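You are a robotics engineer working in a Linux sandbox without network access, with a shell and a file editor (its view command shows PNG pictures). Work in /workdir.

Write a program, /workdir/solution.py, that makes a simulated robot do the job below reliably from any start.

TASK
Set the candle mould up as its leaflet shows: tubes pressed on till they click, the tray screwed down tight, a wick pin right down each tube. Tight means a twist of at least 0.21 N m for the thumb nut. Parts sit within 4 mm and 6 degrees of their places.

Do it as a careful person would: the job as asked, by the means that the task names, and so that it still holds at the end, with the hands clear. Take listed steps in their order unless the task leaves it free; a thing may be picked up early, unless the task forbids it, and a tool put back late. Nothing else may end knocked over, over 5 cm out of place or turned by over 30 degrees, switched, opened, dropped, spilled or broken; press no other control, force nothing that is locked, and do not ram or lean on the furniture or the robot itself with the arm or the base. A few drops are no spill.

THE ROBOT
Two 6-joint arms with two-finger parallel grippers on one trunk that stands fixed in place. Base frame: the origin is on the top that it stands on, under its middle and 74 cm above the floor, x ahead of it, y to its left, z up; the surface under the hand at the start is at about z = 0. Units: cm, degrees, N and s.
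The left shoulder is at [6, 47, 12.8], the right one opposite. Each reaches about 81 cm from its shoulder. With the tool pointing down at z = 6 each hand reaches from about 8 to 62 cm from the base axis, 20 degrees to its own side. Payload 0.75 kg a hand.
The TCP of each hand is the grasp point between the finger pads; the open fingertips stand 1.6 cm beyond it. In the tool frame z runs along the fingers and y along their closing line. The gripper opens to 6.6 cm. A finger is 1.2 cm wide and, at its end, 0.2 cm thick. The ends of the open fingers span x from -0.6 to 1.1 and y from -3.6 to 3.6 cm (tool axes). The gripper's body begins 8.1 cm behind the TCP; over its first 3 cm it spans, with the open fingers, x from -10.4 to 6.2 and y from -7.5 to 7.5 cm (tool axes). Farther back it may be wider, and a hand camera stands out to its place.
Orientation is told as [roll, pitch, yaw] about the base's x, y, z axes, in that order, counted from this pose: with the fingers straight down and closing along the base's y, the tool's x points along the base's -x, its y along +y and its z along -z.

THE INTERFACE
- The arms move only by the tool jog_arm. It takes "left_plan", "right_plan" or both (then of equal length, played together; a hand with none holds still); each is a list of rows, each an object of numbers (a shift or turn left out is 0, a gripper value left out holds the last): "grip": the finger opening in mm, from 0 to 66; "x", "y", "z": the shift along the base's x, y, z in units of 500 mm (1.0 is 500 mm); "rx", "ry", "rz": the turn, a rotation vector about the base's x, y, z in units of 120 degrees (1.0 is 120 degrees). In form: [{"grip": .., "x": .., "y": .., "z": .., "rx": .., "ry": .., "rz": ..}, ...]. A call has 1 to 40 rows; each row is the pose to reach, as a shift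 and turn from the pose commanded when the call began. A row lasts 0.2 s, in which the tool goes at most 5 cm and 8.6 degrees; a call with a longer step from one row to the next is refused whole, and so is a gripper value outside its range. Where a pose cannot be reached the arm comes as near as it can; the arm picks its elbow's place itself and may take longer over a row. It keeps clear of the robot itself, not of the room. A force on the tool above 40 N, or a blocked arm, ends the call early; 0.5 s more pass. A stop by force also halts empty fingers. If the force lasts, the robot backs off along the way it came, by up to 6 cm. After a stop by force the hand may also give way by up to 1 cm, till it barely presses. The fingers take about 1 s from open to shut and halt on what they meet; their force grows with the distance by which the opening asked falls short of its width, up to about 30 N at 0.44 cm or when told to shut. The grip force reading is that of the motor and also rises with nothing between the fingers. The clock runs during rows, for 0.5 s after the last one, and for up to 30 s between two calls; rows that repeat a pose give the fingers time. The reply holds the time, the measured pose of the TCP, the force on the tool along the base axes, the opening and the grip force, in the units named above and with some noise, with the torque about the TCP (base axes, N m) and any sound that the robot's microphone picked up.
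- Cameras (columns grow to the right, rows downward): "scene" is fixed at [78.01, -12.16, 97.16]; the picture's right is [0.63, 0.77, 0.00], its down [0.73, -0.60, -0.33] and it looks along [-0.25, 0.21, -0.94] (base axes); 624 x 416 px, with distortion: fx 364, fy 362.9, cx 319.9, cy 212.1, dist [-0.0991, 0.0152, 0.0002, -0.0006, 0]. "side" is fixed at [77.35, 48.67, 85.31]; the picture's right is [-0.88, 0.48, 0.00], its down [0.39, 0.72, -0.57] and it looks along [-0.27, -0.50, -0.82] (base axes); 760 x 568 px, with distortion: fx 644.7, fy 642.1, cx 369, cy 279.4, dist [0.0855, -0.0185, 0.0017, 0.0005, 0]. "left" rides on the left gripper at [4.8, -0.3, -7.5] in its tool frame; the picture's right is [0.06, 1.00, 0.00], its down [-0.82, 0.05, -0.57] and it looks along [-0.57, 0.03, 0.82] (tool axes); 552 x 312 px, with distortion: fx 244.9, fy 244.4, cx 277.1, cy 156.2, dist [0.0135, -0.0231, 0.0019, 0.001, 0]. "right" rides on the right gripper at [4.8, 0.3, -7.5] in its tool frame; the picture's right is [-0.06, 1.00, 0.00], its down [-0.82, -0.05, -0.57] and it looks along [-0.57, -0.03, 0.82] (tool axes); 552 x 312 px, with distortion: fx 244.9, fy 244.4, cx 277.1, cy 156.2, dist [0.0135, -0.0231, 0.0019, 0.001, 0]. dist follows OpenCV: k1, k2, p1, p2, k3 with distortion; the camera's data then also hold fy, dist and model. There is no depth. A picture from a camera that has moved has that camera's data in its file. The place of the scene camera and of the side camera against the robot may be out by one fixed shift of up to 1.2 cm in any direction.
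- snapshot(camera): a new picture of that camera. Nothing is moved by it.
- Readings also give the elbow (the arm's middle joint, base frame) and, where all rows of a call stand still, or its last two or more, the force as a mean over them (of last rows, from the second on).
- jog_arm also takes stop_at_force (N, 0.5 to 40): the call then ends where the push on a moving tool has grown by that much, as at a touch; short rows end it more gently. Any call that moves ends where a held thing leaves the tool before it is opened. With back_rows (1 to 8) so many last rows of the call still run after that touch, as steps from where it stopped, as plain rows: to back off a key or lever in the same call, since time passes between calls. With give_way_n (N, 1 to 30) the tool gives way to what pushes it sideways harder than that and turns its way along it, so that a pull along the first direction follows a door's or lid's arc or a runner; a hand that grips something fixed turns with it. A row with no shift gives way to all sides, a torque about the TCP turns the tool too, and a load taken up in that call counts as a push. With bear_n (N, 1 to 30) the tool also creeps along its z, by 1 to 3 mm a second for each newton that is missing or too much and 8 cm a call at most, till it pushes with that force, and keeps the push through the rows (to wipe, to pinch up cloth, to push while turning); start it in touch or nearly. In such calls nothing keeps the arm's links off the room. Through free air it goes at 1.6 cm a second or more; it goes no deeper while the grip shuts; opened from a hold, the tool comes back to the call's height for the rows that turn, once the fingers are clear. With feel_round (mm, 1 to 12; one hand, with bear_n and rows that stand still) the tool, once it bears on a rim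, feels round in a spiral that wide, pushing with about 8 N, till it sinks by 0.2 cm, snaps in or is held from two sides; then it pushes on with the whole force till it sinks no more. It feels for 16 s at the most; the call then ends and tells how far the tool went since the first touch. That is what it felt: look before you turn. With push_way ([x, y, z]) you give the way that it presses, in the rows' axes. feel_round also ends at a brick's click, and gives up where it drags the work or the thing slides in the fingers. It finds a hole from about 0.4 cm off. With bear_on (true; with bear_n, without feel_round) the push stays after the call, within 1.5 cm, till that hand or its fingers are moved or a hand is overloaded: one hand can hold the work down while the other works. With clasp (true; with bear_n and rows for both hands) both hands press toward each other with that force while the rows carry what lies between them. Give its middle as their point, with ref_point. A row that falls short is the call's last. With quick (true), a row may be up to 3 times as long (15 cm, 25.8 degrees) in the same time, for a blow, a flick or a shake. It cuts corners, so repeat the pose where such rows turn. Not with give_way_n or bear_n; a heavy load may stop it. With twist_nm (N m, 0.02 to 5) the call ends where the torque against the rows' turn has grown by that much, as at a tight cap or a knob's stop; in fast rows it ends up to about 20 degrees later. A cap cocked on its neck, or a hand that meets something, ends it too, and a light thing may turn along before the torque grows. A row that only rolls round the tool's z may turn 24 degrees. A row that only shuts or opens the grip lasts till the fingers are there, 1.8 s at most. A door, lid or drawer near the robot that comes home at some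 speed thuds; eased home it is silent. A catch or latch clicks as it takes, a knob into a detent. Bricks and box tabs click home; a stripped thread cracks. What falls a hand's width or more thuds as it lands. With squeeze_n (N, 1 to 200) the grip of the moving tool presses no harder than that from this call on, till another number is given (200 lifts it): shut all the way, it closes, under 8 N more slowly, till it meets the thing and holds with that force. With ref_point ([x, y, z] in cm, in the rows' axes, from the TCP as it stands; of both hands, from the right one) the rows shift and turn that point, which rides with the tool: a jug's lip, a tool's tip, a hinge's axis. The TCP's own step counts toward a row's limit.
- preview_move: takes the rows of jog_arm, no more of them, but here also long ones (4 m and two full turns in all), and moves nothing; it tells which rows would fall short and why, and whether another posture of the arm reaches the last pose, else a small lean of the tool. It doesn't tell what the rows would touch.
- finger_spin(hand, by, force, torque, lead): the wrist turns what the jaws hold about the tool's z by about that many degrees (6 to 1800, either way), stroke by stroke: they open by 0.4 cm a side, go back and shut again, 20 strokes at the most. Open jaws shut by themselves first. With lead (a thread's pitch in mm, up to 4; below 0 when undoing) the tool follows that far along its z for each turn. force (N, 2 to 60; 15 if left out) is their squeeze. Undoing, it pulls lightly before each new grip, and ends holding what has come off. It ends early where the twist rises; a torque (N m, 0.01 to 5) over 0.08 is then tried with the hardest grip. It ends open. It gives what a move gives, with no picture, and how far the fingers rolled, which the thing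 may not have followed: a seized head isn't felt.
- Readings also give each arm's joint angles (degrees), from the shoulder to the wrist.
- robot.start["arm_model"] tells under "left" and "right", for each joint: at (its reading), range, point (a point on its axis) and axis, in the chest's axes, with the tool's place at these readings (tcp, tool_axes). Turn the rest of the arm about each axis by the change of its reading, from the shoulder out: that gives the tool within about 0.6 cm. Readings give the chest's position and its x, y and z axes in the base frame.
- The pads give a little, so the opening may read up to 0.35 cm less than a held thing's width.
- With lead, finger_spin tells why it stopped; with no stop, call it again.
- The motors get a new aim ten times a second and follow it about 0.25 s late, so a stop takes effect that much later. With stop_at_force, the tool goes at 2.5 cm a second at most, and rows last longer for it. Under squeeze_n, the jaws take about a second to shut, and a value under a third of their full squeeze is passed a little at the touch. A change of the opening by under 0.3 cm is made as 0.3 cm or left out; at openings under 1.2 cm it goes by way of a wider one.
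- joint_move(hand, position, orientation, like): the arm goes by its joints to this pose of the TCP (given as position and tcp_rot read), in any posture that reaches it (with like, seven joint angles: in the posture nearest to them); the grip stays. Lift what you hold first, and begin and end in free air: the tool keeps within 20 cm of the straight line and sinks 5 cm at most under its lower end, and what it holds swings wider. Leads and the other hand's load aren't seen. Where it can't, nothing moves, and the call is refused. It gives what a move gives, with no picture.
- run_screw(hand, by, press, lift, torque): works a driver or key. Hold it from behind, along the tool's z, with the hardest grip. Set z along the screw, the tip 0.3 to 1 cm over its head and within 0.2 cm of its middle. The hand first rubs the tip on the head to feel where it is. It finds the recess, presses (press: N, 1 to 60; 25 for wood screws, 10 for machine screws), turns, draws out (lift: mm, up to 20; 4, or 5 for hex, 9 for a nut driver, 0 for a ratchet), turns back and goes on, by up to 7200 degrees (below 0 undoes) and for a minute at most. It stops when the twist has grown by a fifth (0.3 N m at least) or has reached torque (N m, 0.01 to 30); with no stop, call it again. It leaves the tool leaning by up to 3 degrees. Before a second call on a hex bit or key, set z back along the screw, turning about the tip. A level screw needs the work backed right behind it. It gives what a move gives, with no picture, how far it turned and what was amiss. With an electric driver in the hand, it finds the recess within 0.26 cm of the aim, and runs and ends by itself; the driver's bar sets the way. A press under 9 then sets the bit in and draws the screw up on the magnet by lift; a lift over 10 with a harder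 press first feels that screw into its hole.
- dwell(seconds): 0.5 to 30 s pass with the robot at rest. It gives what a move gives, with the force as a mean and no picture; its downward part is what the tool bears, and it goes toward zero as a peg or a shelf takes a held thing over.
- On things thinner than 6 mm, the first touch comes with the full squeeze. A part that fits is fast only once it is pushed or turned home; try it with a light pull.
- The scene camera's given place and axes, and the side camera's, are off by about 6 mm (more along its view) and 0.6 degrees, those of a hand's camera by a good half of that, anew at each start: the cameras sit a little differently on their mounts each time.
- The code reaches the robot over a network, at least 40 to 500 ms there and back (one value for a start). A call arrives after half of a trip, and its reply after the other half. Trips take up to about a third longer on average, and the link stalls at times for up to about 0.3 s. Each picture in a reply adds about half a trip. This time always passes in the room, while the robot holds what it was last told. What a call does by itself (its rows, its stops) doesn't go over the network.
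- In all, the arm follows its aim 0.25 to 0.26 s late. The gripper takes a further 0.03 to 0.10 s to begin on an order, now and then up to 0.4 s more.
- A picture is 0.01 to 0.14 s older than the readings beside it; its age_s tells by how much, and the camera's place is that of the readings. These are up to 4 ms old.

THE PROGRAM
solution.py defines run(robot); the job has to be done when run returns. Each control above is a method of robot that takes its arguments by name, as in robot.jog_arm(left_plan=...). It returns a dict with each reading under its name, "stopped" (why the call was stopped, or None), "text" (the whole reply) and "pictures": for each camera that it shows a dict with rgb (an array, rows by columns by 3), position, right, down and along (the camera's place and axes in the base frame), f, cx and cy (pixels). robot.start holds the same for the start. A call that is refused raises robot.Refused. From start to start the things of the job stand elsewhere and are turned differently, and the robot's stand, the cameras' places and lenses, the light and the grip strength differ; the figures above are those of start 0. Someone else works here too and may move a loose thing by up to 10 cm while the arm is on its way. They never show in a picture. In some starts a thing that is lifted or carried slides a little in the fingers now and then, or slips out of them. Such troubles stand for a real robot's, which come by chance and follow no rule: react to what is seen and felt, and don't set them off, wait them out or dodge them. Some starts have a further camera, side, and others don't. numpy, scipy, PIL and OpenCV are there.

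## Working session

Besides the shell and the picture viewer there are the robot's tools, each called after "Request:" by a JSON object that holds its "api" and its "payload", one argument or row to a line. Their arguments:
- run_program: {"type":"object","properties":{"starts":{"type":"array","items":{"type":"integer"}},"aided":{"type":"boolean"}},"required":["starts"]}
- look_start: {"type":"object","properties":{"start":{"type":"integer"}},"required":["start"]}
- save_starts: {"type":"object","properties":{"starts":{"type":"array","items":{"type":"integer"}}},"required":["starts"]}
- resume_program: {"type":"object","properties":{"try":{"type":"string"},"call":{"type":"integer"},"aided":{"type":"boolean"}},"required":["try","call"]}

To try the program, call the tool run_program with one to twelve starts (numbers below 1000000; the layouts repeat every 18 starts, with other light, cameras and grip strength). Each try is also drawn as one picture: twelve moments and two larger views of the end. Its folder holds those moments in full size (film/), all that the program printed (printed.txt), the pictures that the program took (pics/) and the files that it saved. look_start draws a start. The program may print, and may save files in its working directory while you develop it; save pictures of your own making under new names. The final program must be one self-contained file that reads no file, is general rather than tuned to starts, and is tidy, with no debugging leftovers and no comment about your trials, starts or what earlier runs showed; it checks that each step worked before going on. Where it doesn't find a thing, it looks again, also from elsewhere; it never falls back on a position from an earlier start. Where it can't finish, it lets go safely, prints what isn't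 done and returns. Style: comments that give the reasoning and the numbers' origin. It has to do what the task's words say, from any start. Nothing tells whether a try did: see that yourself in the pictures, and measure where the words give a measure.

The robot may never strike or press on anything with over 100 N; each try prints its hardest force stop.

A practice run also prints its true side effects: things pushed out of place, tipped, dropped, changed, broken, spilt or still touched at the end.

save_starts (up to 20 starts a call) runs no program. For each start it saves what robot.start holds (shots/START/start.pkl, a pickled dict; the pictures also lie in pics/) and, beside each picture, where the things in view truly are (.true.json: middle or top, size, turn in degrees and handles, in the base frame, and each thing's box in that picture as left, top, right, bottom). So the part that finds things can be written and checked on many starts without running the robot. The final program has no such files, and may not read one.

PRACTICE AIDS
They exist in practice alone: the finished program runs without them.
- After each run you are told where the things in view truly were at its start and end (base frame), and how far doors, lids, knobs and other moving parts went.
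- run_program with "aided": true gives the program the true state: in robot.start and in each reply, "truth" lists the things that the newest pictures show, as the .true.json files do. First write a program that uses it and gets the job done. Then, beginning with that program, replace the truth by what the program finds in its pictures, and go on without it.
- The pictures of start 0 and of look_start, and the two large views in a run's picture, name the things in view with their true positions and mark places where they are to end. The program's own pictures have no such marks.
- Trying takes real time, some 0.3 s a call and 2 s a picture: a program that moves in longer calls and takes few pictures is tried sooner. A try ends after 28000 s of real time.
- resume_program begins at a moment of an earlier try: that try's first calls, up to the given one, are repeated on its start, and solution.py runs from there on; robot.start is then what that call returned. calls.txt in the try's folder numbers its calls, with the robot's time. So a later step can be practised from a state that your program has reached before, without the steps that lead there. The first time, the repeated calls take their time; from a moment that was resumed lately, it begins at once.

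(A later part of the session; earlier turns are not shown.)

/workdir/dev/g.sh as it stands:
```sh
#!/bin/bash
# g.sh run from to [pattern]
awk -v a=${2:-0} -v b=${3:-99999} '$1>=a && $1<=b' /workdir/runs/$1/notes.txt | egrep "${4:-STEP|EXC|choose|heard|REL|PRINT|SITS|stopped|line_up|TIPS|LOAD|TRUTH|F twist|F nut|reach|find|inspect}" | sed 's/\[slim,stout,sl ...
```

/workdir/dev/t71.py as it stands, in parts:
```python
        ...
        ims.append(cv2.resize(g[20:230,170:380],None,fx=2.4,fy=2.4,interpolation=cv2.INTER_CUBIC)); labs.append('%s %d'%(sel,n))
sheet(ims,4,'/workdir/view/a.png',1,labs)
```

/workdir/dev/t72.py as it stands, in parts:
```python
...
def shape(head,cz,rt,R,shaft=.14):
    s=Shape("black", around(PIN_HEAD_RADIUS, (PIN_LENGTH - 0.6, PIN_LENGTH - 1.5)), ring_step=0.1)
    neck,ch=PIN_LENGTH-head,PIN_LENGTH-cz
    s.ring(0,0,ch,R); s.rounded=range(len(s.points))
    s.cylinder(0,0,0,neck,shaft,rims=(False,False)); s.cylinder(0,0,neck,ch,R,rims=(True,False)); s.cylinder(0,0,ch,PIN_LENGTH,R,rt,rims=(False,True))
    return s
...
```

Request:
{"api": "run_program", "payload": {
  "starts": [78,104,112,98,91,100]
}}

```text
start 78: the program ran to its end; ended at 2488 s after 1116 calls; force stops 0; side effects: none; picture: runs/048_start78/film.png
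truly, at the start (base frame, cm): candle mould foot middle [44.8, 6.0, 6.6], turned 83.0 degrees; pouring tray middle [56.2, 2.7, 0.8], turned 95.0 degrees; wick pin middle [48.8, 27.1, 6.9], turned 87.0 degrees; wick pin middle [49.0, 31.5, 6.9], turned 87.0 degrees; wick pin middle [49.2, 35.9, 6.9], turned 87.0 degrees; wick pin middle [49.4, 40.3, 6.9], turned 87.0 degrees; slim mould tube middle [64.2, -41.9, 1.4], turned 93.0 degrees; stout mould tube middle [71.4, -15.7, 2.1], turned -180.0 degrees; stout mould tube middle [49.1, -29.1, 5.7], turned 95.0 degrees; slim mould tube middle [54.2, -21.5, 2.3], turned -135.0 degrees; thumb nut middle [57.9, 42.9, 1.3], turned -26.0 degrees; thumb nut middle [44.2, 27.5, 1.0], turned 37.0 degrees; candle mould leaflet middle [24.2, 4.9, 13.3], turned 94.0 degrees; tube board middle [53.2, -24.2, 1.3], turned 95.0 degrees; wick pin board middle [53.7, 33.4, 2.7], turned 87.0 degrees
truly, at the end (base frame, cm): candle mould foot middle [44.3, 6.2, 6.6], turned 84.0 degrees; pouring tray middle [44.2, 6.1, 11.9], turned 84.0 degrees; wick pin middle [44.6, 8.9, 7.7], turned 72.0 degrees; wick pin middle [43.5, -1.7, 7.7], turned 85.0 degrees; wick pin middle [45.0, 14.0, 7.7], turned 113.0 degrees; wick pin middle [44.0, 3.4, 7.7], turned 161.0 degrees; slim mould tube middle [43.6, -1.6, 6.4], turned -20.0 degrees; stout mould tube middle [44.1, 3.4, 6.4], turned -10.0 degrees; stout mould tube middle [44.6, 9.0, 6.4], turned 63.0 degrees; slim mould tube middle [45.1, 14.0, 6.4], turned -124.0 degrees; thumb nut middle [43.0, -6.7, 12.2], turned 134.0 degrees; thumb nut middle [45.6, 19.1, 12.2], turned 36.0 degrees; wick pin board middle [53.7, 33.4, 2.7], turned 87.0 degrees
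LEFT [] time 2488 real 3377

start 104: the program ran to its end; ended at 2236 s after 1046 calls; force stops 0; side effects: none; picture: runs/048_start104/film.png
truly, at the start (base frame, cm): candle mould foot middle [44.4, 6.8, 6.6], turned -91.0 degrees; pouring tray middle [62.6, 6.7, 0.8], turned -106.0 degrees; wick pin middle [46.6, 26.1, 6.9], turned 88.0 degrees; wick pin middle [46.8, 30.5, 6.9], turned 88.0 degrees; wick pin middle [46.9, 34.9, 6.9], turned 88.0 degrees; wick pin middle [47.1, 39.3, 6.9], turned 88.0 degrees; slim mould tube middle [70.7, -37.0, 1.4], turned -44.0 degrees; stout mould tube middle [59.7, -5.0, 2.4], turned -102.0 degrees; stout mould tube middle [35.0, -28.0, 2.1], turned 4.0 degrees; slim mould tube middle [45.1, -18.3, 2.3], turned -123.0 degrees; thumb nut middle [50.9, 26.3, 1.7], turned 149.0 degrees; thumb nut middle [55.7, 40.5, 1.7], turned 118.0 degrees; candle mould leaflet middle [22.7, 0.3, 13.3], turned 106.0 degrees; tube board middle [53.9, -21.0, 1.3], turned 85.0 degrees; wick pin board middle [51.4, 32.4, 2.7], turned 88.0 degrees
truly, at the end (base frame, cm): candle mould foot middle [44.1, 6.9, 6.6], turned -90.0 degrees; pouring tray middle [44.1, 6.9, 11.9], turned -90.0 degrees; wick pin middle [44.1, 4.1, 7.7], turned 88.0 degrees; wick pin middle [44.2, 9.6, 7.7], turned 78.0 degrees; wick pin middle [44.1, 14.7, 7.7], turned -163.0 degrees; wick pin middle [44.1, -1.0, 7.7], turned 44.0 degrees; slim mould tube middle [44.1, -0.9, 6.4], turned 165.0 degrees; stout mould tube middle [44.1, 9.7, 6.4], turned 95.0 degrees; stout mould tube middle [44.1, 4.1, 6.4], turned 179.0 degrees; slim mould tube middle [44.1, 14.7, 6.4], turned 90.0 degrees; thumb nut middle [44.2, -6.1, 12.2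], turned -142.0 degrees; thumb nut middle [44.1, 19.9, 12.2], turned 149.0 degrees; wick pin board middle [51.3, 32.4, 2.7], turned 88.0 degrees
LEFT [] time 2236 real 3051

start 112: the program ran to its end; ended at 8455 s after 3630 calls; force stops 2, the hardest at 40 N; side effects: none; picture: runs/048_start112/film.png
truly, at the start (base frame, cm): candle mould foot middle [45.3, 5.4, 6.6], turned 83.0 degrees; pouring tray middle [61.4, 8.3, 0.8], turned 88.0 degrees; wick pin middle [50.7, 29.3, 6.9], turned 86.0 degrees; wick pin middle [51.0, 33.7, 6.9], turned 86.0 degrees; wick pin middle [51.3, 38.1, 6.9], turned 86.0 degrees; wick pin middle [51.6, 42.5, 6.9], turned 86.0 degrees; slim mould tube middle [60.5, -22.6, 2.3], turned 61.0 degrees; stout mould tube middle [57.7, -17.2, 5.7], turned 104.0 degrees; stout mould tube middle [45.1, -24.1, 2.8], turned 124.0 degrees; slim mould tube middle [49.3, -10.3, 1.4], turned -76.0 degrees; thumb nut middle [44.3, 43.4, 0.8], turned 14.0 degrees; thumb nut middle [43.7, 34.5, 0.8], turned 162.0 degrees; candle mould leaflet middle [26.5, 10.7, 13.3], turned 92.0 degrees; tube board middle [54.4, -22.6, 1.3], turned 104.0 degrees; wick pin board middle [55.7, 35.5, 2.7], turned 86.0 degrees
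truly, at the end (base frame, cm): candle mould foot middle [44.9, 5.4, 6.6], turned 83.0 degrees; pouring tray middle [44.9, 5.5, 11.9], turned 83.0 degrees; wick pin middle [50.7, 29.3, 6.9], turned 86.0 degrees; wick pin middle [51.0, 33.7, 6.9], turned 86.0 degrees; wick pin middle [51.3, 38.1, 6.9], turned 86.0 degrees; wick pin middle [51.6, 42.5, 6.9], turned 86.0 degrees; slim mould tube middle [44.0, -2.3, 6.4], turned -84.0 degrees; stout mould tube middle [45.3, 8.2, 6.4], turned 113.0 degrees; stout mould tube middle [44.6, 2.7, 6.4], turned -68.0 degrees; slim mould tube middle [45.8, 13.2, 6.4], turned -37.0 degrees; thumb nut middle [43.4, -7.5, 12.2], turned 160.0 degrees; thumb nut middle [46.4, 18.3, 12.2], turned 109.0 degrees; wick pin board middle [55.7, 35.5, 2.7], turned 86.0 degrees
Trouble: the tube slipped out of the fingers
Trouble: the nut slipped out of the fingers
Trouble: the nut slipped out of the fingers
Trouble: the nut isn't on its stud
Trouble: the nut has taken only 0.06 N m
Trouble: the nut has taken only 0.10 N m
Trouble: the right hand can't go round the nut
Trouble: the nut has taken only 0.08 N m
Trouble: the nut has taken only 0.08 N m
Trouble: the nut has taken only 0.09 N m
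LEFT ["a nut isn't tight", 'not all wick pins are in'] time 8455 real 12199

start 98: the program ran to its end; ended at 2767 s after 1254 calls; force stops 2, the hardest at 40 N; side effects: none; picture: runs/048_start98/film.png
truly, at the start (base frame, cm): candle mould foot middle [54.7, 1.1, 6.6], turned 90.0 degrees; pouring tray middle [64.8, -0.6, 0.8], turned 94.0 degrees; wick pin middle [55.1, 23.1, 6.9], turned 80.0 degrees; wick pin middle [55.8, 27.4, 6.9], turned 80.0 degrees; wick pin middle [56.6, 31.8, 6.9], turned 80.0 degrees; wick pin middle [57.4, 36.1, 6.9], turned 80.0 degrees; slim mould tube middle [59.1, -33.0, 2.3], turned -19.0 degrees; stout mould tube middle [61.8, -23.1, 5.7], turned 101.0 degrees; stout mould tube middle [47.5, -27.8, 2.6], turned 127.0 degrees; slim mould tube middle [49.1, -22.0, 2.3], turned -86.0 degrees; thumb nut middle [48.6, 34.9, 0.8], turned -118.0 degrees; thumb nut middle [51.6, 28.5, 1.2], turned 85.0 degrees; candle mould leaflet middle [27.7, 0.4, 13.3], turned 103.0 degrees; tube board middle [58.3, -28.3, 1.3], turned 101.0 degrees
truly, at the end (base frame, cm): candle mould foot middle [54.7, 1.1, 6.6], turned 90.0 degrees; pouring tray middle [54.6, 1.1, 11.9], turned 90.0 degrees; wick pin middle [54.6, -1.7, 7.7], turned 3.0 degrees; wick pin middle [54.6, 4.0, 7.7], turned 50.0 degrees; wick pin middle [54.6, 8.9, 7.7], turned -31.0 degrees; wick pin middle [54.6, -6.7, 7.7], turned 107.0 degrees; slim mould tube middle [54.7, 8.9, 6.4], turned 15.0 degrees; stout mould tube middle [54.7, 3.9, 6.4], turned 118.0 degrees; stout mould tube middle [54.7, -1.7, 6.4], turned -11.0 degrees; slim mould tube middle [54.7, -6.7, 6.4], turned -105.0 degrees; thumb nut middle [54.7, 14.1,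 12.2], turned -159.0 degrees; thumb nut middle [54.7, -11.9, 12.2], turned -163.0 degrees
LEFT [] time 2767 real 3668

start 91: the program ran to its end; ended at 2330 s after 1066 calls; force stops 0; side effects: none; picture: runs/048_start91/film.png
truly, at the start (base frame, cm): candle mould foot middle [44.1, 5.7, 6.6], turned 87.0 degrees; pouring tray middle [61.6, 6.2, 0.8], turned 90.0 degrees; wick pin middle [46.2, 27.0, 6.9], turned 86.0 degrees; wick pin middle [46.5, 31.4, 6.9], turned 86.0 degrees; wick pin middle [46.8, 35.8, 6.9], turned 86.0 degrees; wick pin middle [47.1, 40.2, 6.9], turned 86.0 degrees; slim mould tube middle [56.5, -25.0, 2.3], turned 62.0 degrees; stout mould tube middle [69.6, -21.2, 2.1], turned 167.0 degrees; stout mould tube middle [48.8, -31.4, 2.9], turned -46.0 degrees; slim mould tube middle [48.9, -12.0, 1.4], turned 74.0 degrees; thumb nut middle [50.7, 26.4, 1.7], turned 50.0 degrees; thumb nut middle [60.4, 37.5, 1.2], turned -39.0 degrees; candle mould leaflet middle [22.6, 10.7, 13.3], turned 98.0 degrees; tube board middle [51.1, -23.9, 1.3], turned 82.0 degrees; wick pin board middle [51.2, 33.2, 2.7], turned 86.0 degrees
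truly, at the end (base frame, cm): candle mould foot middle [43.6, 5.8, 6.6], turned 88.0 degrees; pouring tray middle [43.6, 5.7, 11.9], turned 88.0 degrees; wick pin middle [43.7, 8.5, 7.7], turned 88.0 degrees; wick pin middle [43.9, 13.5, 7.7], turned -164.0 degrees; wick pin middle [43.5, 2.9, 7.7], turned 72.0 degrees; wick pin middle [43.3, -2.2, 7.7], turned 102.0 degrees; slim mould tube middle [43.9, 13.6, 6.4], turned -93.0 degrees; stout mould tube middle [43.5, 3.0, 6.4], turned -1.0 degrees; stout mould tube middle [43.7, 8.6, 6.4], turned -123.0 degrees; slim mould tube middle [43.3, -2.0, 6.4], turned 136.0 degrees; thumb nut middle [44.1, 18.7, 12.2], turned 98.0 degrees; thumb nut middle [43.1, -7.2, 12.2], turned -117.0 degrees; wick pin board middle [51.1, 33.3, 2.7], turned 86.0 degrees
Trouble: the mould isn't to be seen where it stood
LEFT [] time 2330 real 3216

start 100: the program ran to its end; ended at 2759 s after 1250 calls; force stops 0; side effects: none; picture: runs/048_start100/film.png
truly, at the start (base frame, cm): candle mould foot middle [44.7, -0.6, 6.6], turned 87.0 degrees; pouring tray middle [58.9, -0.6, 0.8], turned 85.0 degrees; wick pin middle [49.3, 21.9, 6.9], turned 84.0 degrees; wick pin middle [49.8, 26.3, 6.9], turned 84.0 degrees; wick pin middle [50.3, 30.6, 6.9], turned 84.0 degrees; wick pin middle [50.8, 35.0, 6.9], turned 84.0 degrees; slim mould tube middle [57.5, -32.6, 5.7], turned 97.0 degrees; stout mould tube middle [54.0, -28.2, 3.0], turned -101.0 degrees; stout mould tube middle [31.9, -37.5, 2.1], turned 14.0 degrees; slim mould tube middle [43.9, -21.8, 2.3], turned 92.0 degrees; thumb nut middle [62.6, 19.7, 1.2], turned -122.0 degrees; thumb nut middle [44.2, 36.3, 0.8], turned -118.0 degrees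; candle mould leaflet middle [24.5, 4.4, 13.3], turned 100.0 degrees; tube board middle [52.5, -28.7, 1.3], turned 97.0 degrees; wick pin board middle [54.5, 27.9, 2.7], turned 84.0 degrees
truly, at the end (base frame, cm): candle mould foot middle [44.0, -0.2, 6.6], turned 90.0 degrees; pouring tray middle [43.9, 0.0, 11.9], turned 90.0 degrees; wick pin middle [43.9, 2.7, 7.7], turned 91.0 degrees; wick pin middle [43.9, -2.8, 7.7], turned 120.0 degrees; wick pin middle [43.9, -7.9, 7.7], turned 91.0 degrees; wick pin middle [43.8, 7.7, 7.7], turned 45.0 degrees; slim mould tube middle [44.0, 7.6, 6.4], turned -146.0 degrees; stout mould tube middle [44.0, 2.6, 6.4], turned -56.0 degrees; stout mould tube middle [44.0, -3.0, 6.4], turned -119.0 degrees; slim mould tube middle [44.1, -8.0, 6.4], turned -75.0 degrees; thumb nut middle [44.1, -13.2, 12.2], turned 151.0 degrees; thumb nut middle [44.0, 12.8, 12.2], turned 102.0 degrees
Trouble: something holds the pin back
Trouble: out of the left arm's reach
LEFT [] time 2759 real 3760
```

```bash
cd /workdir; W=200 dev/g.sh 048_start112 0 4000 'CHECKPOINT|STEP|PRINT|> take|SITS|REL nut|force|STOP' | cut -c1-210 | tail -62
```

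```text
 323 CHECKPOINT c0323 time 684 real 874
 323 STEP the tray isn't on
 328 > take Plan(6.0 left tray take 3.2 [58.97 14.61 1.81]/40 give 0.0 [43.42 11.91 12.98]/40) goal @[ 0. 0. 11.2]
 394 SITS True
 394 CHECKPOINT c0394 time 777 real 1006
 394 STEP not both nuts are on
 399 > take Plan(2.4 left nut take 2.3 [43.27 35.12 1.9 ]/19 give 0.0 [46.94 19.05 14.14]/10) goal @[13.1 0. 13. ]
 438 REL nut [-0.03 0.05 0.31] tilt [-0.71 -0.41]
 440 REL nut [-0.01 0.03 -0.01] tilt [-1.4 -0.18]
 440 SITS True
 440 CHECKPOINT c0440 time 865 real 1133
 440 STEP a nut isn't tight
 644 CHECKPOINT c0644 time 1369 real 1912
 644 STEP not both nuts are on
 649 > take Plan(11.8 left nut take 2.6 [44.11 44.23 1.95]/58 give 6.4 [43.48 -6.81 14.2 ]/50) goal @[-13.1 0. 13. ]
 660 PRINT Trouble: the nut slipped out of the fingers
 662 CHECKPOINT c0662 time 1448 real 2009
 662 STEP not both nuts are on
 667 > take Plan(11.8 left nut take 2.6 [43.34 44.36 1.96]/59 give 6.4 [43.48 -6.78 14.2 ]/50) goal @[-13.1 0. 13. ]
 670 > take Plan(12.1 left nut take 2.9 [43.97 44.4 1.95]/50 give 6.4 [43.49 -6.8 14.2 ]/50) goal @[-13.1 0. 13. ]
 685 PRINT Trouble: the nut slipped out of the fingers
 685 CHECKPOINT c0685 time 1545 real 2163
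 685 STEP not both nuts are on
 690 > take Plan(12.7 left nut take 3.5 [37.23 41.8 1.9 ]/49 give 6.5 [43.46 -6.79 14.2 ]/50) goal @[-13.1 0. 13. ]
 693 > take Plan(21.6 left nut take 2.3 [36.9 41.91 1.63]/39 give 0.8 [29.33 48.58 2.31]/50) goal @[30. 48. 1.5]
 697 > take Plan(13.8 left nut take 4.5 [36.73 41.81 1.76]/49 give 6.5 [43.45 -6.79 14.2 ]/50) goal @[-13.1 0. 13. ]
 796 REL nut [ 0.1 0.08 -0.03] tilt [-0.95 -1.26]
 802 REL nut [-0.07 0.11 -0. ] tilt [ 1.89 -3.58]
 807 REL nut [-0.18 0.29 -0.17] tilt [-17.63 6.93]
 809 REL nut [ 0.13 0.12 -0.39] tilt [6.86 5.11]
 809 SITS False
 809 PRINT Trouble: the nut isn't on its stud
 809 CHECKPOINT c0809 time 1806 real 2525
 809 STEP not both nuts are on
 809 > take Plan(1.1 right nut take 0.7 [43.6 -7.36 13.8 ]/13 give 0.0 [43.56 -7.57 14.12]/20) goal @[-13.1 0. 13. ]
 815 > take Plan(6.6 right nut take 5.6 [44.04 -7.6 12.85]/22 give 0.0 [43.48 -7.73 14.04]/30) goal @[-13.1 0. 13. ]
 849 REL nut [0.03 0.05 0.17] tilt [-0.3 -0.58]
 854 REL nut [ 0.07 -0.08 -0.12] tilt [-8.37 3.49]
 859 REL nut [ 0.14 0.05 -0.73] tilt [2.88 4.94]
 861 REL nut [ 0.06 -0.02 -0.17] tilt [-6.51 1. ]
 861 SITS True
 861 CHECKPOINT c0861 time 1890 real 2628
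 861 STEP a nut isn't tight
1276 PRINT Trouble: the nut has taken only 0.06 N m
1276 CHECKPOINT c1276 time 3158 real 4245
1276 STEP a nut isn't tight
1843 PRINT Trouble: the nut has taken only 0.10 N m
1843 CHECKPOINT c1843 time 4572 real 6260
1843 STEP a nut isn't tight
1845 < jog_arm {} stopped in row 11 (right hand): the force on the tool passed its limit at 40 N (the readings are from after the stop); the commanded pose is now the measured one
1850 < jog_arm {} stopped in row 6 (right hand): the force on the tool passed its limit at 40 N (the readings are from after the stop); the commanded pose is now the measured one
1902 PRINT Trouble: the right hand can't go round the nut
1904 CHECKPOINT c1904 time 4709 real 6412
1904 STEP a nut isn't tight
2457 PRINT Trouble: the nut has taken only 0.08 N m
2457 CHECKPOINT c2457 time 5836 real 8172
2457 STEP a nut isn't tight
3079 PRINT Trouble: the nut has taken only 0.08 N m
3079 CHECKPOINT c3079 time 7186 real 10162
3079 STEP a nut isn't tight
3627 PRINT Trouble: the nut has taken only 0.09 N m
3630 PRINT LEFT ["a nut isn't tight", 'not all wick pins are in'] time 8455 real 12199
```

```bash
cd /workdir; grep -E "F idle|F twist" runs/048_start112/notes.txt | cut -c1-150 | awk '{print}' | sed -n '1,75p'
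```

```text
 468 F idle [ 0.01  0.01  0.03 -0.01  0.01  0.    0.05  0.01  0.02  0.03  0.04 -0.01  0.01  0.07]
 476 F twist [-0.02]
 483 F twist [0.02]
 491 F twist [0.]
 499 F twist [0.02]
 506 F twist [0.06]
 514 F twist [0.]
 522 F twist [0.01]
 530 F twist [0.03]
 538 F twist [0.04]
 547 F twist [0.05]
 555 F twist [0.04]
 563 F twist [0.07]
 571 F twist [0.03]
 579 F twist [-0.01]
 599 F twist [ 0.03  0.05  0.07  0.07  0.01  0.02  0.05 -0.01  0.05  0.05  0.01  0.08 -0.01  0.05]
 618 F twist [ 0.04  0.04  0.11  0.1   0.04  0.05  0.06  0.08  0.2   0.3   0.09  0.27 -0.04]
 627 F twist [0.37 0.14 0.33 0.01]
 636 F twist [0.38 0.2  0.37 0.29]
 893 F idle [0.1  0.08 0.05 0.08 0.04 0.   0.02 0.   0.03 0.05 0.09 0.08 0.12 0.1 ]
 902 F twist [-0.01]
 911 F twist [-0.04]
 920 F twist [-0.03]
 929 F twist [0.]
 938 F twist [-0.07]
 947 F twist [-0.02]
 956 F twist [-0.01]
 966 F twist [-0.04]
 977 F twist [-0.07]
 987 F twist [-0.01]
 996 F twist [0.]
1006 F twist [0.]
1017 F twist [-0.03]
1026 F twist [0.03]
1046 F twist [-0.05  0.   -0.05 -0.03  0.03 -0.01  0.02  0.02  0.02  0.05  0.03  0.02 -0.   -0.01]
1066 F twist [-0.04  0.02  0.02 -0.   -0.   -0.01 -0.01 -0.05  0.02 -0.01  0.04  0.03 -0.02 -0.01]
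1087 F twist [-0.07 -0.02  0.   -0.02 -0.01  0.    0.01  0.    0.02  0.07  0.05  0.01  0.03 -0.15]
1107 F twist [-0.04 -0.02 -0.02 -0.02  0.02  0.01  0.01 -0.02  0.03 -0.   -0.07  0.06 -0.   -0.02]
1128 F twist [-0.04  0.01 -0.02 -0.   -0.02  0.    0.08 -0.02  0.02  0.06  0.01  0.06 -0.05 -0.02]
1148 F twist [-0.   -0.02  0.    0.01 -0.01  0.01 -0.    0.07  0.02 -0.06  0.02 -0.03 -0.08  0.01]
1169 F twist [-0.03 -0.01  0.03 -0.    0.01 -0.03 -0.01 -0.04  0.06 -0.03 -0.02  0.03 -0.    0.  ]
1189 F twist [-0.06 -0.01  0.    0.03  0.04  0.01  0.05  0.03 -0.01  0.03  0.03  0.06  0.01  0.  ]
1211 F twist [-0.07 -0.04 -0.02 -0.01 -0.01 -0.01  0.03  0.1  -0.01  0.04  0.01 -0.09  0.04 -0.11]
1232 F twist [-0.05 -0.03 -0.01  0.01  0.02 -0.01 -0.    0.02 -0.05  0.04  0.06  0.03  0.05 -0.01]
1253 F twist [-0.03 -0.06  0.02 -0.    0.02 -0.04  0.01 -0.04  0.01 -0.01  0.01  0.02 -0.1   0.  ]
1274 F twist [-0.06 -0.02  0.02 -0.01  0.02  0.03  0.02  0.02  0.03  0.05  0.01  0.03  0.04 -0.14]
1302 F idle [ 0.07  0.08  0.07  0.01  0.    0.02  0.01  0.02  0.05 -0.02  0.02  0.06 -0.04  0.07]
1323 F twist [ 0.04  0.04  0.01 -0.02  0.05  0.02  0.03  0.05  0.07  0.09  0.08  0.06  0.1   0.08]
1344 F twist [-0.08 -0.04  0.04  0.03 -0.03 -0.01 -0.04  0.05  0.12  0.05  0.1   0.03  0.08  0.09]
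1364 F twist [-0.01  0.03  0.02 -0.05  0.01  0.05  0.03 -0.01  0.09  0.06  0.07  0.07  0.04  0.09]
1384 F twist [ 0.04 -0.01  0.04 -0.01  0.02  0.01  0.01 -0.02  0.09  0.07  0.04  0.1   0.09 -0.02]
1405 F twist [0.01 0.05 0.02 0.03 0.01 0.04 0.07 0.02 0.08 0.04 0.06 0.1  0.09 0.09]
1425 F twist [ 0.02 -0.02  0.03  0.01  0.02 -0.01 -0.   -0.02  0.05  0.06  0.07  0.01  0.08  0.05]
1445 F twist [-0.04  0.02  0.    0.03  0.01  0.01 -0.02 -0.03  0.09  0.07  0.04  0.09  0.08 -0.07]
1467 F twist [ 0.02 -0.    0.04  0.03  0.02  0.02 -0.   -0.01  0.06  0.08 -0.05  0.07  0.05  0.08]
1488 F twist [ 0.02  0.05  0.02  0.02  0.    0.02 -0.02  0.09  0.09  0.05  0.08  0.06  0.07  0.1 ]
1510 F twist [ 0.03 -0.01  0.05  0.04  0.   -0.01 -0.04 -0.01  0.04  0.08  0.06  0.03  0.11  0.07]
1530 F twist [ 0.04  0.03 -0.01  0.01  0.02  0.01  0.02  0.06  0.05  0.1   0.07 -0.03  0.11  0.09]
1550 F twist [-0.01 -0.01  0.03 -0.02  0.04 -0.02 -0.01 -0.01  0.05  0.06  0.05  0.1   0.09  0.09]
1572 F twist [-0.01  0.01  0.06  0.05  0.01  0.   -0.01  0.05  0.05  0.08  0.07  0.06 -0.06  0.08]
1592 F twist [-0.06 -0.    0.    0.02 -0.02  0.01  0.03 -0.03  0.07  0.06  0.09  0.07 -0.03  0.07]
1613 F twist [ 0.02 -0.01  0.04  0.   -0.02  0.01 -0.02  0.01  0.   -0.   -0.03 -0.08  0.1   0.09]
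1633 F twist [-0.04  0.03  0.02  0.03 -0.02  0.02  0.01  0.04  0.07  0.07 -0.07  0.08  0.06  0.06]
1655 F twist [-0.02 -0.    0.02  0.03  0.03 -0.01 -0.01 -0.01 -0.02  0.07  0.06  0.11  0.07  0.06]
1675 F twist [0.04 0.06 0.03 0.02 0.07 0.01 0.04 0.02 0.02 0.08 0.08 0.09 0.09 0.09]
1695 F twist [-0.01  0.01  0.02 -0.01 -0.01  0.06  0.07  0.09  0.07  0.06  0.    0.07  0.05  0.08]
1717 F twist [-0.05  0.03  0.02  0.01 -0.04 -0.01 -0.03 -0.03  0.03  0.01 -0.04  0.04  0.08  0.1 ]
1737 F twist [-0.01  0.02  0.    0.05  0.01  0.    0.06 -0.06  0.04 -0.05 -0.05  0.09 -0.08  0.12]
1757 F twist [ 0.02  0.02 -0.02 -0.02 -0.02  0.    0.01  0.03  0.04 -0.05  0.05  0.09  0.08  0.06]
1778 F twist [-0.01  0.01  0.03  0.01  0.05  0.04  0.02 -0.02  0.08  0.07  0.07  0.09 -0.05  0.07]
1799 F twist [-0.01  0.02  0.02  0.04  0.03  0.01 -0.    0.06 -0.05  0.09  0.1   0.09  0.05  0.08]
1819 F twist [-0.03  0.04  0.04  0.02  0.02  0.01  0.01  0.04  0.    0.07  0.1   0.04  0.05  0.06]
1841 F twist [-0.05  0.02  0.04  0.    0.01  0.02  0.03 -0.04  0.05  0.1   0.07 -0.01  0.09  0.03]
1875 F idle [ 0.08  0.07  0.03  0.06  0.05  0.02  0.05 -0.02  0.   -0.03  0.03  0.09 -0.08  0.02]
1897 F twist [-0.02 -0.01  0.02  0.05 -0.04  0.03 -0.02  0.01 -0.01 -0.04 -0.05 -0.   -0.05  0.07]
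```

```bash
cd /workdir; W=170 dev/g.sh 048_start112 685 862 'find|inspect|> take|grip |LOAD|PRINT|SITS|REL|  <|look.*nut' | grep -v "LOAD nut slid 0" | cut -c1-190 | head -75; grep -n -A16 "^def nut_shape" src/b_shapes.py; grep -n -B1 -A4 "def upside_down" src/*.py; grep -n "NUT_\|THREAD_" src/b_shapes.py | head; ls runs/048_start112/o | awk -F_ '$1>688 && $1<870' | tr '\n' ' '
```

```text
 685 < jog_arm {} heard: thud | stopped in row 8 (left hand): the held thing left the tool; the commanded pose is now the measured one
 685 PRINT Trouble: the nut slipped out of the fingers
 690 find [nut,nut] [27. 63. 24. 60.] -> ['[37. 41.38 0.71]/179', None] (4.6s)
 690 > take Plan(12.7 left nut take 3.5 [37.23 41.8 1.9 ]/49 give 6.5 [43.46 -6.79 14.2 ]/50) goal @[-13.1 0. 13. ]
 693 inspect left nut -> nut (1.1s)
 693 > take Plan(21.6 left nut take 2.3 [36.9 41.91 1.63]/39 give 0.8 [29.33 48.58 2.31]/50) goal @[30. 48. 1.5]
 697 inspect left nut -> nut (0.7s)
 697 > take Plan(13.8 left nut take 4.5 [36.73 41.81 1.76]/49 give 6.5 [43.45 -6.79 14.2 ]/50) goal @[-13.1 0. 13. ]
 701 inspect left nut -> nut (0.8s)
 703 look left foot 0.66 tray 0.77 pinB 0.84 nut 0.69
 708 grip left 0 -> open 2.84 6.55 (1.4s)
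 710 LOAD nut slid 1 moved [ 0.04 -0. -0.23] [ 0.15 -4.01 -0.18] open 2.84 t 1654
 718 LOAD nut slid 1 moved [ 0.1 -0. -0.3] [-0.37 -3.16 0.34] open 2.84 t 1674
 782 LOAD nut slid 1 moved [ 0.08 0.01 -0.07] [ 0.37 -0.19 -0.4 ] open 2.84 t 1768
 795 grip left 4.00 -> open 4.03 6.55 (1.4s)
 796 REL nut [ 0.1 0.08 -0.03] tilt [-0.95 -1.26]
 797 look right foot 0.75 tray 0.80 tubeB 1.00 pinB 0.88 nut 0.32
 798 look left tray 0.65 tubeB 0.89 nut 0.22
 802 REL nut [-0.07 0.11 -0. ] tilt [ 1.89 -3.58]
 803 look right foot 0.85 tray 0.75 tubeB 0.95 nut 0.50
 804 look left tray 0.66 tubeB 0.90 nut 0.13
 807 REL nut [-0.18 0.29 -0.17] tilt [-17.63 6.93]
 808 look right foot 0.87 tray 0.68 tubeB 1.00 pinB 0.98 nut 0.48
 809 look left tray 0.74 tubeB 0.89 nut 0.31
 809 REL nut [ 0.13 0.12 -0.39] tilt [6.86 5.11]
 809 SITS False
 809 PRINT Trouble: the nut isn't on its stud
 809 > take Plan(1.1 right nut take 0.7 [43.6 -7.36 13.8 ]/13 give 0.0 [43.56 -7.57 14.12]/20) goal @[-13.1 0. 13. ]
 815 inspect right nut -> nut (0.7s)
 815 > take Plan(6.6 right nut take 5.6 [44.04 -7.6 12.85]/22 give 0.0 [43.48 -7.73 14.04]/30) goal @[-13.1 0. 13. ]
 818 inspect right nut -> nut (0.8s)
 820 look right foot 1.00 tray 0.78 tubeB 0.93 nut 0.94
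 827 grip right 0 -> open 6.61 2.84 (2.6s)
 829 LOAD nut slid 1 moved [0.02 0.04 0.09] [ 0.06 -0.94 0.04] open 2.84 t 1851
 837 LOAD nut slid 1 moved [ 0.01 -0. -0.21] [-0.8 4.59 -0.46] open 2.84 t 1864
 848 grip right 4.00 -> open 6.61 4.03 (2.1s)
 849 REL nut [0.03 0.05 0.17] tilt [-0.3 -0.58]
 850 look left tray 0.89 tubeB 0.96 nut 0.35
 851 look right foot 0.90 tray 0.94 tubeB 0.94 nut 0.57
 854 REL nut [ 0.07 -0.08 -0.12] tilt [-8.37 3.49]
 855 look left foot 0.64 tray 0.81 tubeB 0.96 nut 0.56
 856 look right foot 0.87 tray 0.91 tubeB 0.85 nut 0.53
 859 REL nut [ 0.14 0.05 -0.73] tilt [2.88 4.94]
 860 look left tray 0.81 tubeB 0.96 nut 0.26
 861 look right foot 0.83 tray 0.89 tubeB 0.91 nut 0.52
 861 REL nut [ 0.06 -0.02 -0.17] tilt [-6.51 1. ]
 861 SITS True
176:def nut_shape():
177-    top, waist = NUT_HEIGHT / 2, HUB_HEIGHT - NUT_HEIGHT / 2
178-    s = Shape("brass", np.r_[around(1.05, (waist, top)), around(NUT_RADIUS, [(waist + top) / 2])], 0.4)
179-    s.cylinder(0, 0, -top, waist, HUB_RADIUS, rims=(True, False))
180-    s.cylinder(0, 0, waist, top, NUT_RADIUS)
181-    for z in (-top, top):
182-        s.ring(0, 0, z, s.bore)
183-    return s
184-
185-
186-def pin_shape():
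187-    """Of a pin in the hand, the own camera sees little but a strip of the head's rims, from 7 cm off."""
188-    s = Shape("black", around(PIN_HEAD_RADIUS, (PIN_LENGTH - 0.6, PIN_LENGTH - 1.5)), ring_step=0.1)
189-    neck, chamfer = PIN_LENGTH - 2.2, PIN_LENGTH - 0.21
190-    s.ring(0, 0, chamfer, PIN_HEAD_RADIUS)
191-    s.rounded = range(len(s.points))
192-    s.cylinder(0, 0, 0, neck, 0.14, rims=(False, False))
src/e_find.py-84-
src/e_find.py:85:def upside_down(thing):
src/e_find.py-86-    return thing.name == "nut" and bool(thing.pose[2, 2] < -0.5)
src/e_find.py-87-
src/e_find.py-88-
src/e_find.py-89-def ways_of_lying(thing):
119:THREAD_TOP, THREAD_END, PITCH = 12.2, 11.4, 0.125  # for a nut's underside; above, the stud is plain
124:NUT_RADIUS, NUT_HEIGHT, HUB_RADIUS, HUB_HEIGHT = 1.5, 1.6, 0.8, 0.5  # a wheel, with a hub under it
177:    top, waist = NUT_HEIGHT / 2, HUB_HEIGHT - NUT_HEIGHT / 2
178:    s = Shape("brass", np.r_[around(1.05, (waist, top)), around(NUT_RADIUS, [(waist + top) / 2])], 0.4)
180:    s.cylinder(0, 0, waist, top, NUT_RADIUS)
0690_left.jpg 0693_left.jpg 0697_left.jpg 0701_left.jpg 0703_left.jpg 0710_left.jpg 0716_right.jpg 0717_right.jpg 0718_left.jpg 0725_right.jpg 0726_left.jpg 0730_right.jpg 0731_right.jpg 0732_left.jpg 0739_right.jpg 0740_left.jpg 0746_right.jpg 0747_left.jpg 0753_right.jpg 0754_left.jpg 0759_right.jpg 0760_left.jpg 0766_right.jpg 0767_left.jpg 0769_right.jpg 0770_left.jpg 0773_right.jpg 0774_left.jpg 0780_right.jpg 0781_right.jpg 0782_left.jpg 0790_right.jpg 0791_left.jpg 0793_right.jpg 0794_left.jpg 0797_right.jpg 0798_left.jpg 0802_right.jpg 0803_right.jpg 0804_left.jpg 0807_right.jpg 0808_right.jpg 0809_left.jpg 0815_right.jpg 0818_right.jpg 0820_right.jpg 0829_right.jpg 0835_left.jpg 0836_left.jpg 0837_right.jpg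 0843_left.jpg 0844_right.jpg 0846_left.jpg 0847_right.jpg 0850_left.jpg 0851_right.jpg 0854_left.jpg 0855_left.jpg 0856_right.jpg 0859_left.jpg 0860_left.jpg 0861_right.jpg 0869_right.jpg 
```

```bash
cd /workdir; ls runs/048_start112/pics | head -5; ls runs/048_start112/pics | wc -l; python3 - <<'E'
import cv2,numpy as np
R='runs/048_start112/o/'
names=['0693_left','0697_left','0701_left','0703_left','0710_left','0781_right','0803_right','0818_right','0820_right','0836_left','0855_left','0860_left']
ims=[]
for n in names:
    im=cv2.imread(R+n+'.jpg'); h,w=im.shape[:2]
    im=im[max(0,h//2-260):h//2+120, w//2-220:w//2+220].copy(); cv2.putText(im,n,(3,14),0,.55,(0,255,0),1); ims.append(im)
cv2.imwrite('view/a.png',np.vstack([np.hstack(ims[i:i+4]) for i in (0,4,8)]))
E
sed -n 60,149p src/e_find.py
```

```text
000_left.json
000_left.png
000_right.json
000_right.png
000_scene.json
818
                        score += sign * view.painted(paint, at).sum(1) / max(1, at.shape[1])
        for k in np.argsort(-scores, axis=None)[:100]:
            which, where = divmod(k, len(offsets))
            guesses.append((scores[which, where], shifted(poses[which], offsets[where] + (x, y, 0))))
    kept = []
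    for score, m in sorted(guesses, key=lambda g: -g[0])[:600]:  # of near guesses, two unlike ones
        close = [other for _, other in kept if norm(other[:3, 3] - m[:3, 3]) < 0.7 * thing.radius + 0.8]
        if len(close) < 2 and all(apart(m, other) > (1.2, 0) or apart(m, other)[1] > 20 for other in close):
            kept.append((score, m))
    return [m for score, m in kept if score > 0.3 * kept[0][0]]


def backing(views, thing):
    """How well the views bear a thing out where it is thought to be, 0 to 1."""
    traces = [t for view in views for t in gather(view, [thing])[0]]
    weights = np.sqrt([t.weight for t in traces])
    return weights @ [t.support() * (0.4 + 0.6 * t.colour()) for t in traces] / (weights.sum() + 1)


def clash(a, b):
    """Whether thing a lies deeper in b than the fits can err, or is b again. A tube may stand round a peg."""
    points = apply(inverse(b.pose) @ a.pose, np.vstack([a.shape.spots, a.middle]))
    return b.shape.distance(points).min() < -0.5 or a.name == b.name and norm(points[-1] - b.middle) < 1.7


def upside_down(thing):
    return thing.name == "nut" and bool(thing.pose[2, 2] < -0.5)


def ways_of_lying(thing):
    """Groups of poses over the origin, the doubt about such a guess, and the search's step."""
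    def round_about(yaws, tilt=0, x=0.0, z=0.0):
        return [pose(rot_z(yaw)) @ pose(rot_y(tilt), (x, 0, z)) for yaw in yaws]

    if thing.name == "leaflet":  # it leans back, toward the robot
        return ([[m @ pose(rot_x(-LEAFLET_LEAN)) for m in round_about(range(54, 127, 3))]],
                doubt((5, 5, 0.01), (1.5, 0.01, 3)), 0.8)
    if thing.name == "tube":  # on its side or on end
        return ([round_about(range(0, 180, 6), 90, z=TUBE_RADIUS[thing.kind]),
                 round_about([0], z=TUBE_LENGTH / 2)], doubt((5, 5, 0.2), (3, 3, 5)), 0.5)
    if thing.name == "nut":  # flat, either way up; leaning on a board's edge, or on its rim
        leans = ((15, 1.0), (42, 1.25), (90, 1.5), (155, 1.35))  # the tilt, and the middle's height
        return ([round_about([0], tilt, z=NUT_HEIGHT / 2) for tilt in (0, 180)]
                + [[m for tilt, z in leans for m in round_about(range(0, 360, 30), tilt, z=z)]],
                doubt((5, 5, 0.3), 8), 0.4)
    if thing.name == "pin":  # on its tip and its head, or still in its block
        return ([round_about(range(0, 360, 4), 87, -PIN_LENGTH / 2, 0.15), round_about([0])],
                doubt((5, 5, 0.2), (3, 3, 4)), 0.4)
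    yaws = range(0, 360 if thing.name == "pin board" else 180, 6 if "board" in thing.name else 4)
    if thing.name == "foot" and thing.pose[:3, 3].any():  # its seats keep their ends
        yaws = np.arange(-88, 90, 4) + heading(thing.pose[:, 0])
    return [round_about(yaws)], doubt((5, 5, 0.005), (0.01, 0.01, 3)), 0.6


def find(rig, views, wanted, region, least):
    """Look for these things, which are of one name, and put down those that show."""
    for view in views:
        view.hiders = [(thing, None) for thing in rig.things if thing.found and thing.parent not in wanted]
        gather(view, [])
    views = sorted(views, key=lambda view: view.eye[2] / view.focal[0])
    bare, saved, tried = [view.leftovers() for view in views], rig.belief.save(), []
    for view in views:  # what rides on a wanted thing goes wherever that is tried, and hides parts of it
        view.hiders = rig.hiders()
    cover = [rig.tray] * (rig.tray.parent in wanted)  # once it is on, more shows of it than of the foot
    up = rig.tray.state if cover else np.eye(4)

    def try_at(thing, m):
        thing.put(m, ways_of_lying(thing)[1])
        for view in views:
            fit(rig.belief, view, cover + [thing], least=0.35, within=0.4)
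        rest(rig, thing)

    for thing in {thing.kind: thing for thing in wanted}.values():
        (groups, _, step), top = ways_of_lying(thing), (cover + [thing])[0]
        for poses in groups:
            guesses = sweep(rig, bare, top, [m @ up for m in poses], region, step)
            for m in guesses[:3 + len(wanted) * (len(poses) > 1)]:
                try_at(thing, m @ inverse(up))
                support = backing(views, top) * (1 - 0.15 * upside_down(thing))
                tried.append((support, thing.kind, thing.pose))
                rig.belief.restore(saved)
                thing.found = False
    # A slim tube's outline fits the bright part of a stout one, but not the other way round.
    for support, kind, m in sorted(tried, key=lambda t: -t[0] * (1.2 if t[1] == "stout" else 1)):
        for thing in [t for t in wanted if t.kind == kind and not t.found and support > least][:1]:
            thing.put(m, ways_of_lying(thing)[1])
            thing.found = not any(clash(thing, other) or clash(other, thing) for other in rig.things
                                  if other.found and thing not in (other, other.parent))
            if thing.found:
                try_at(thing, m)
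```

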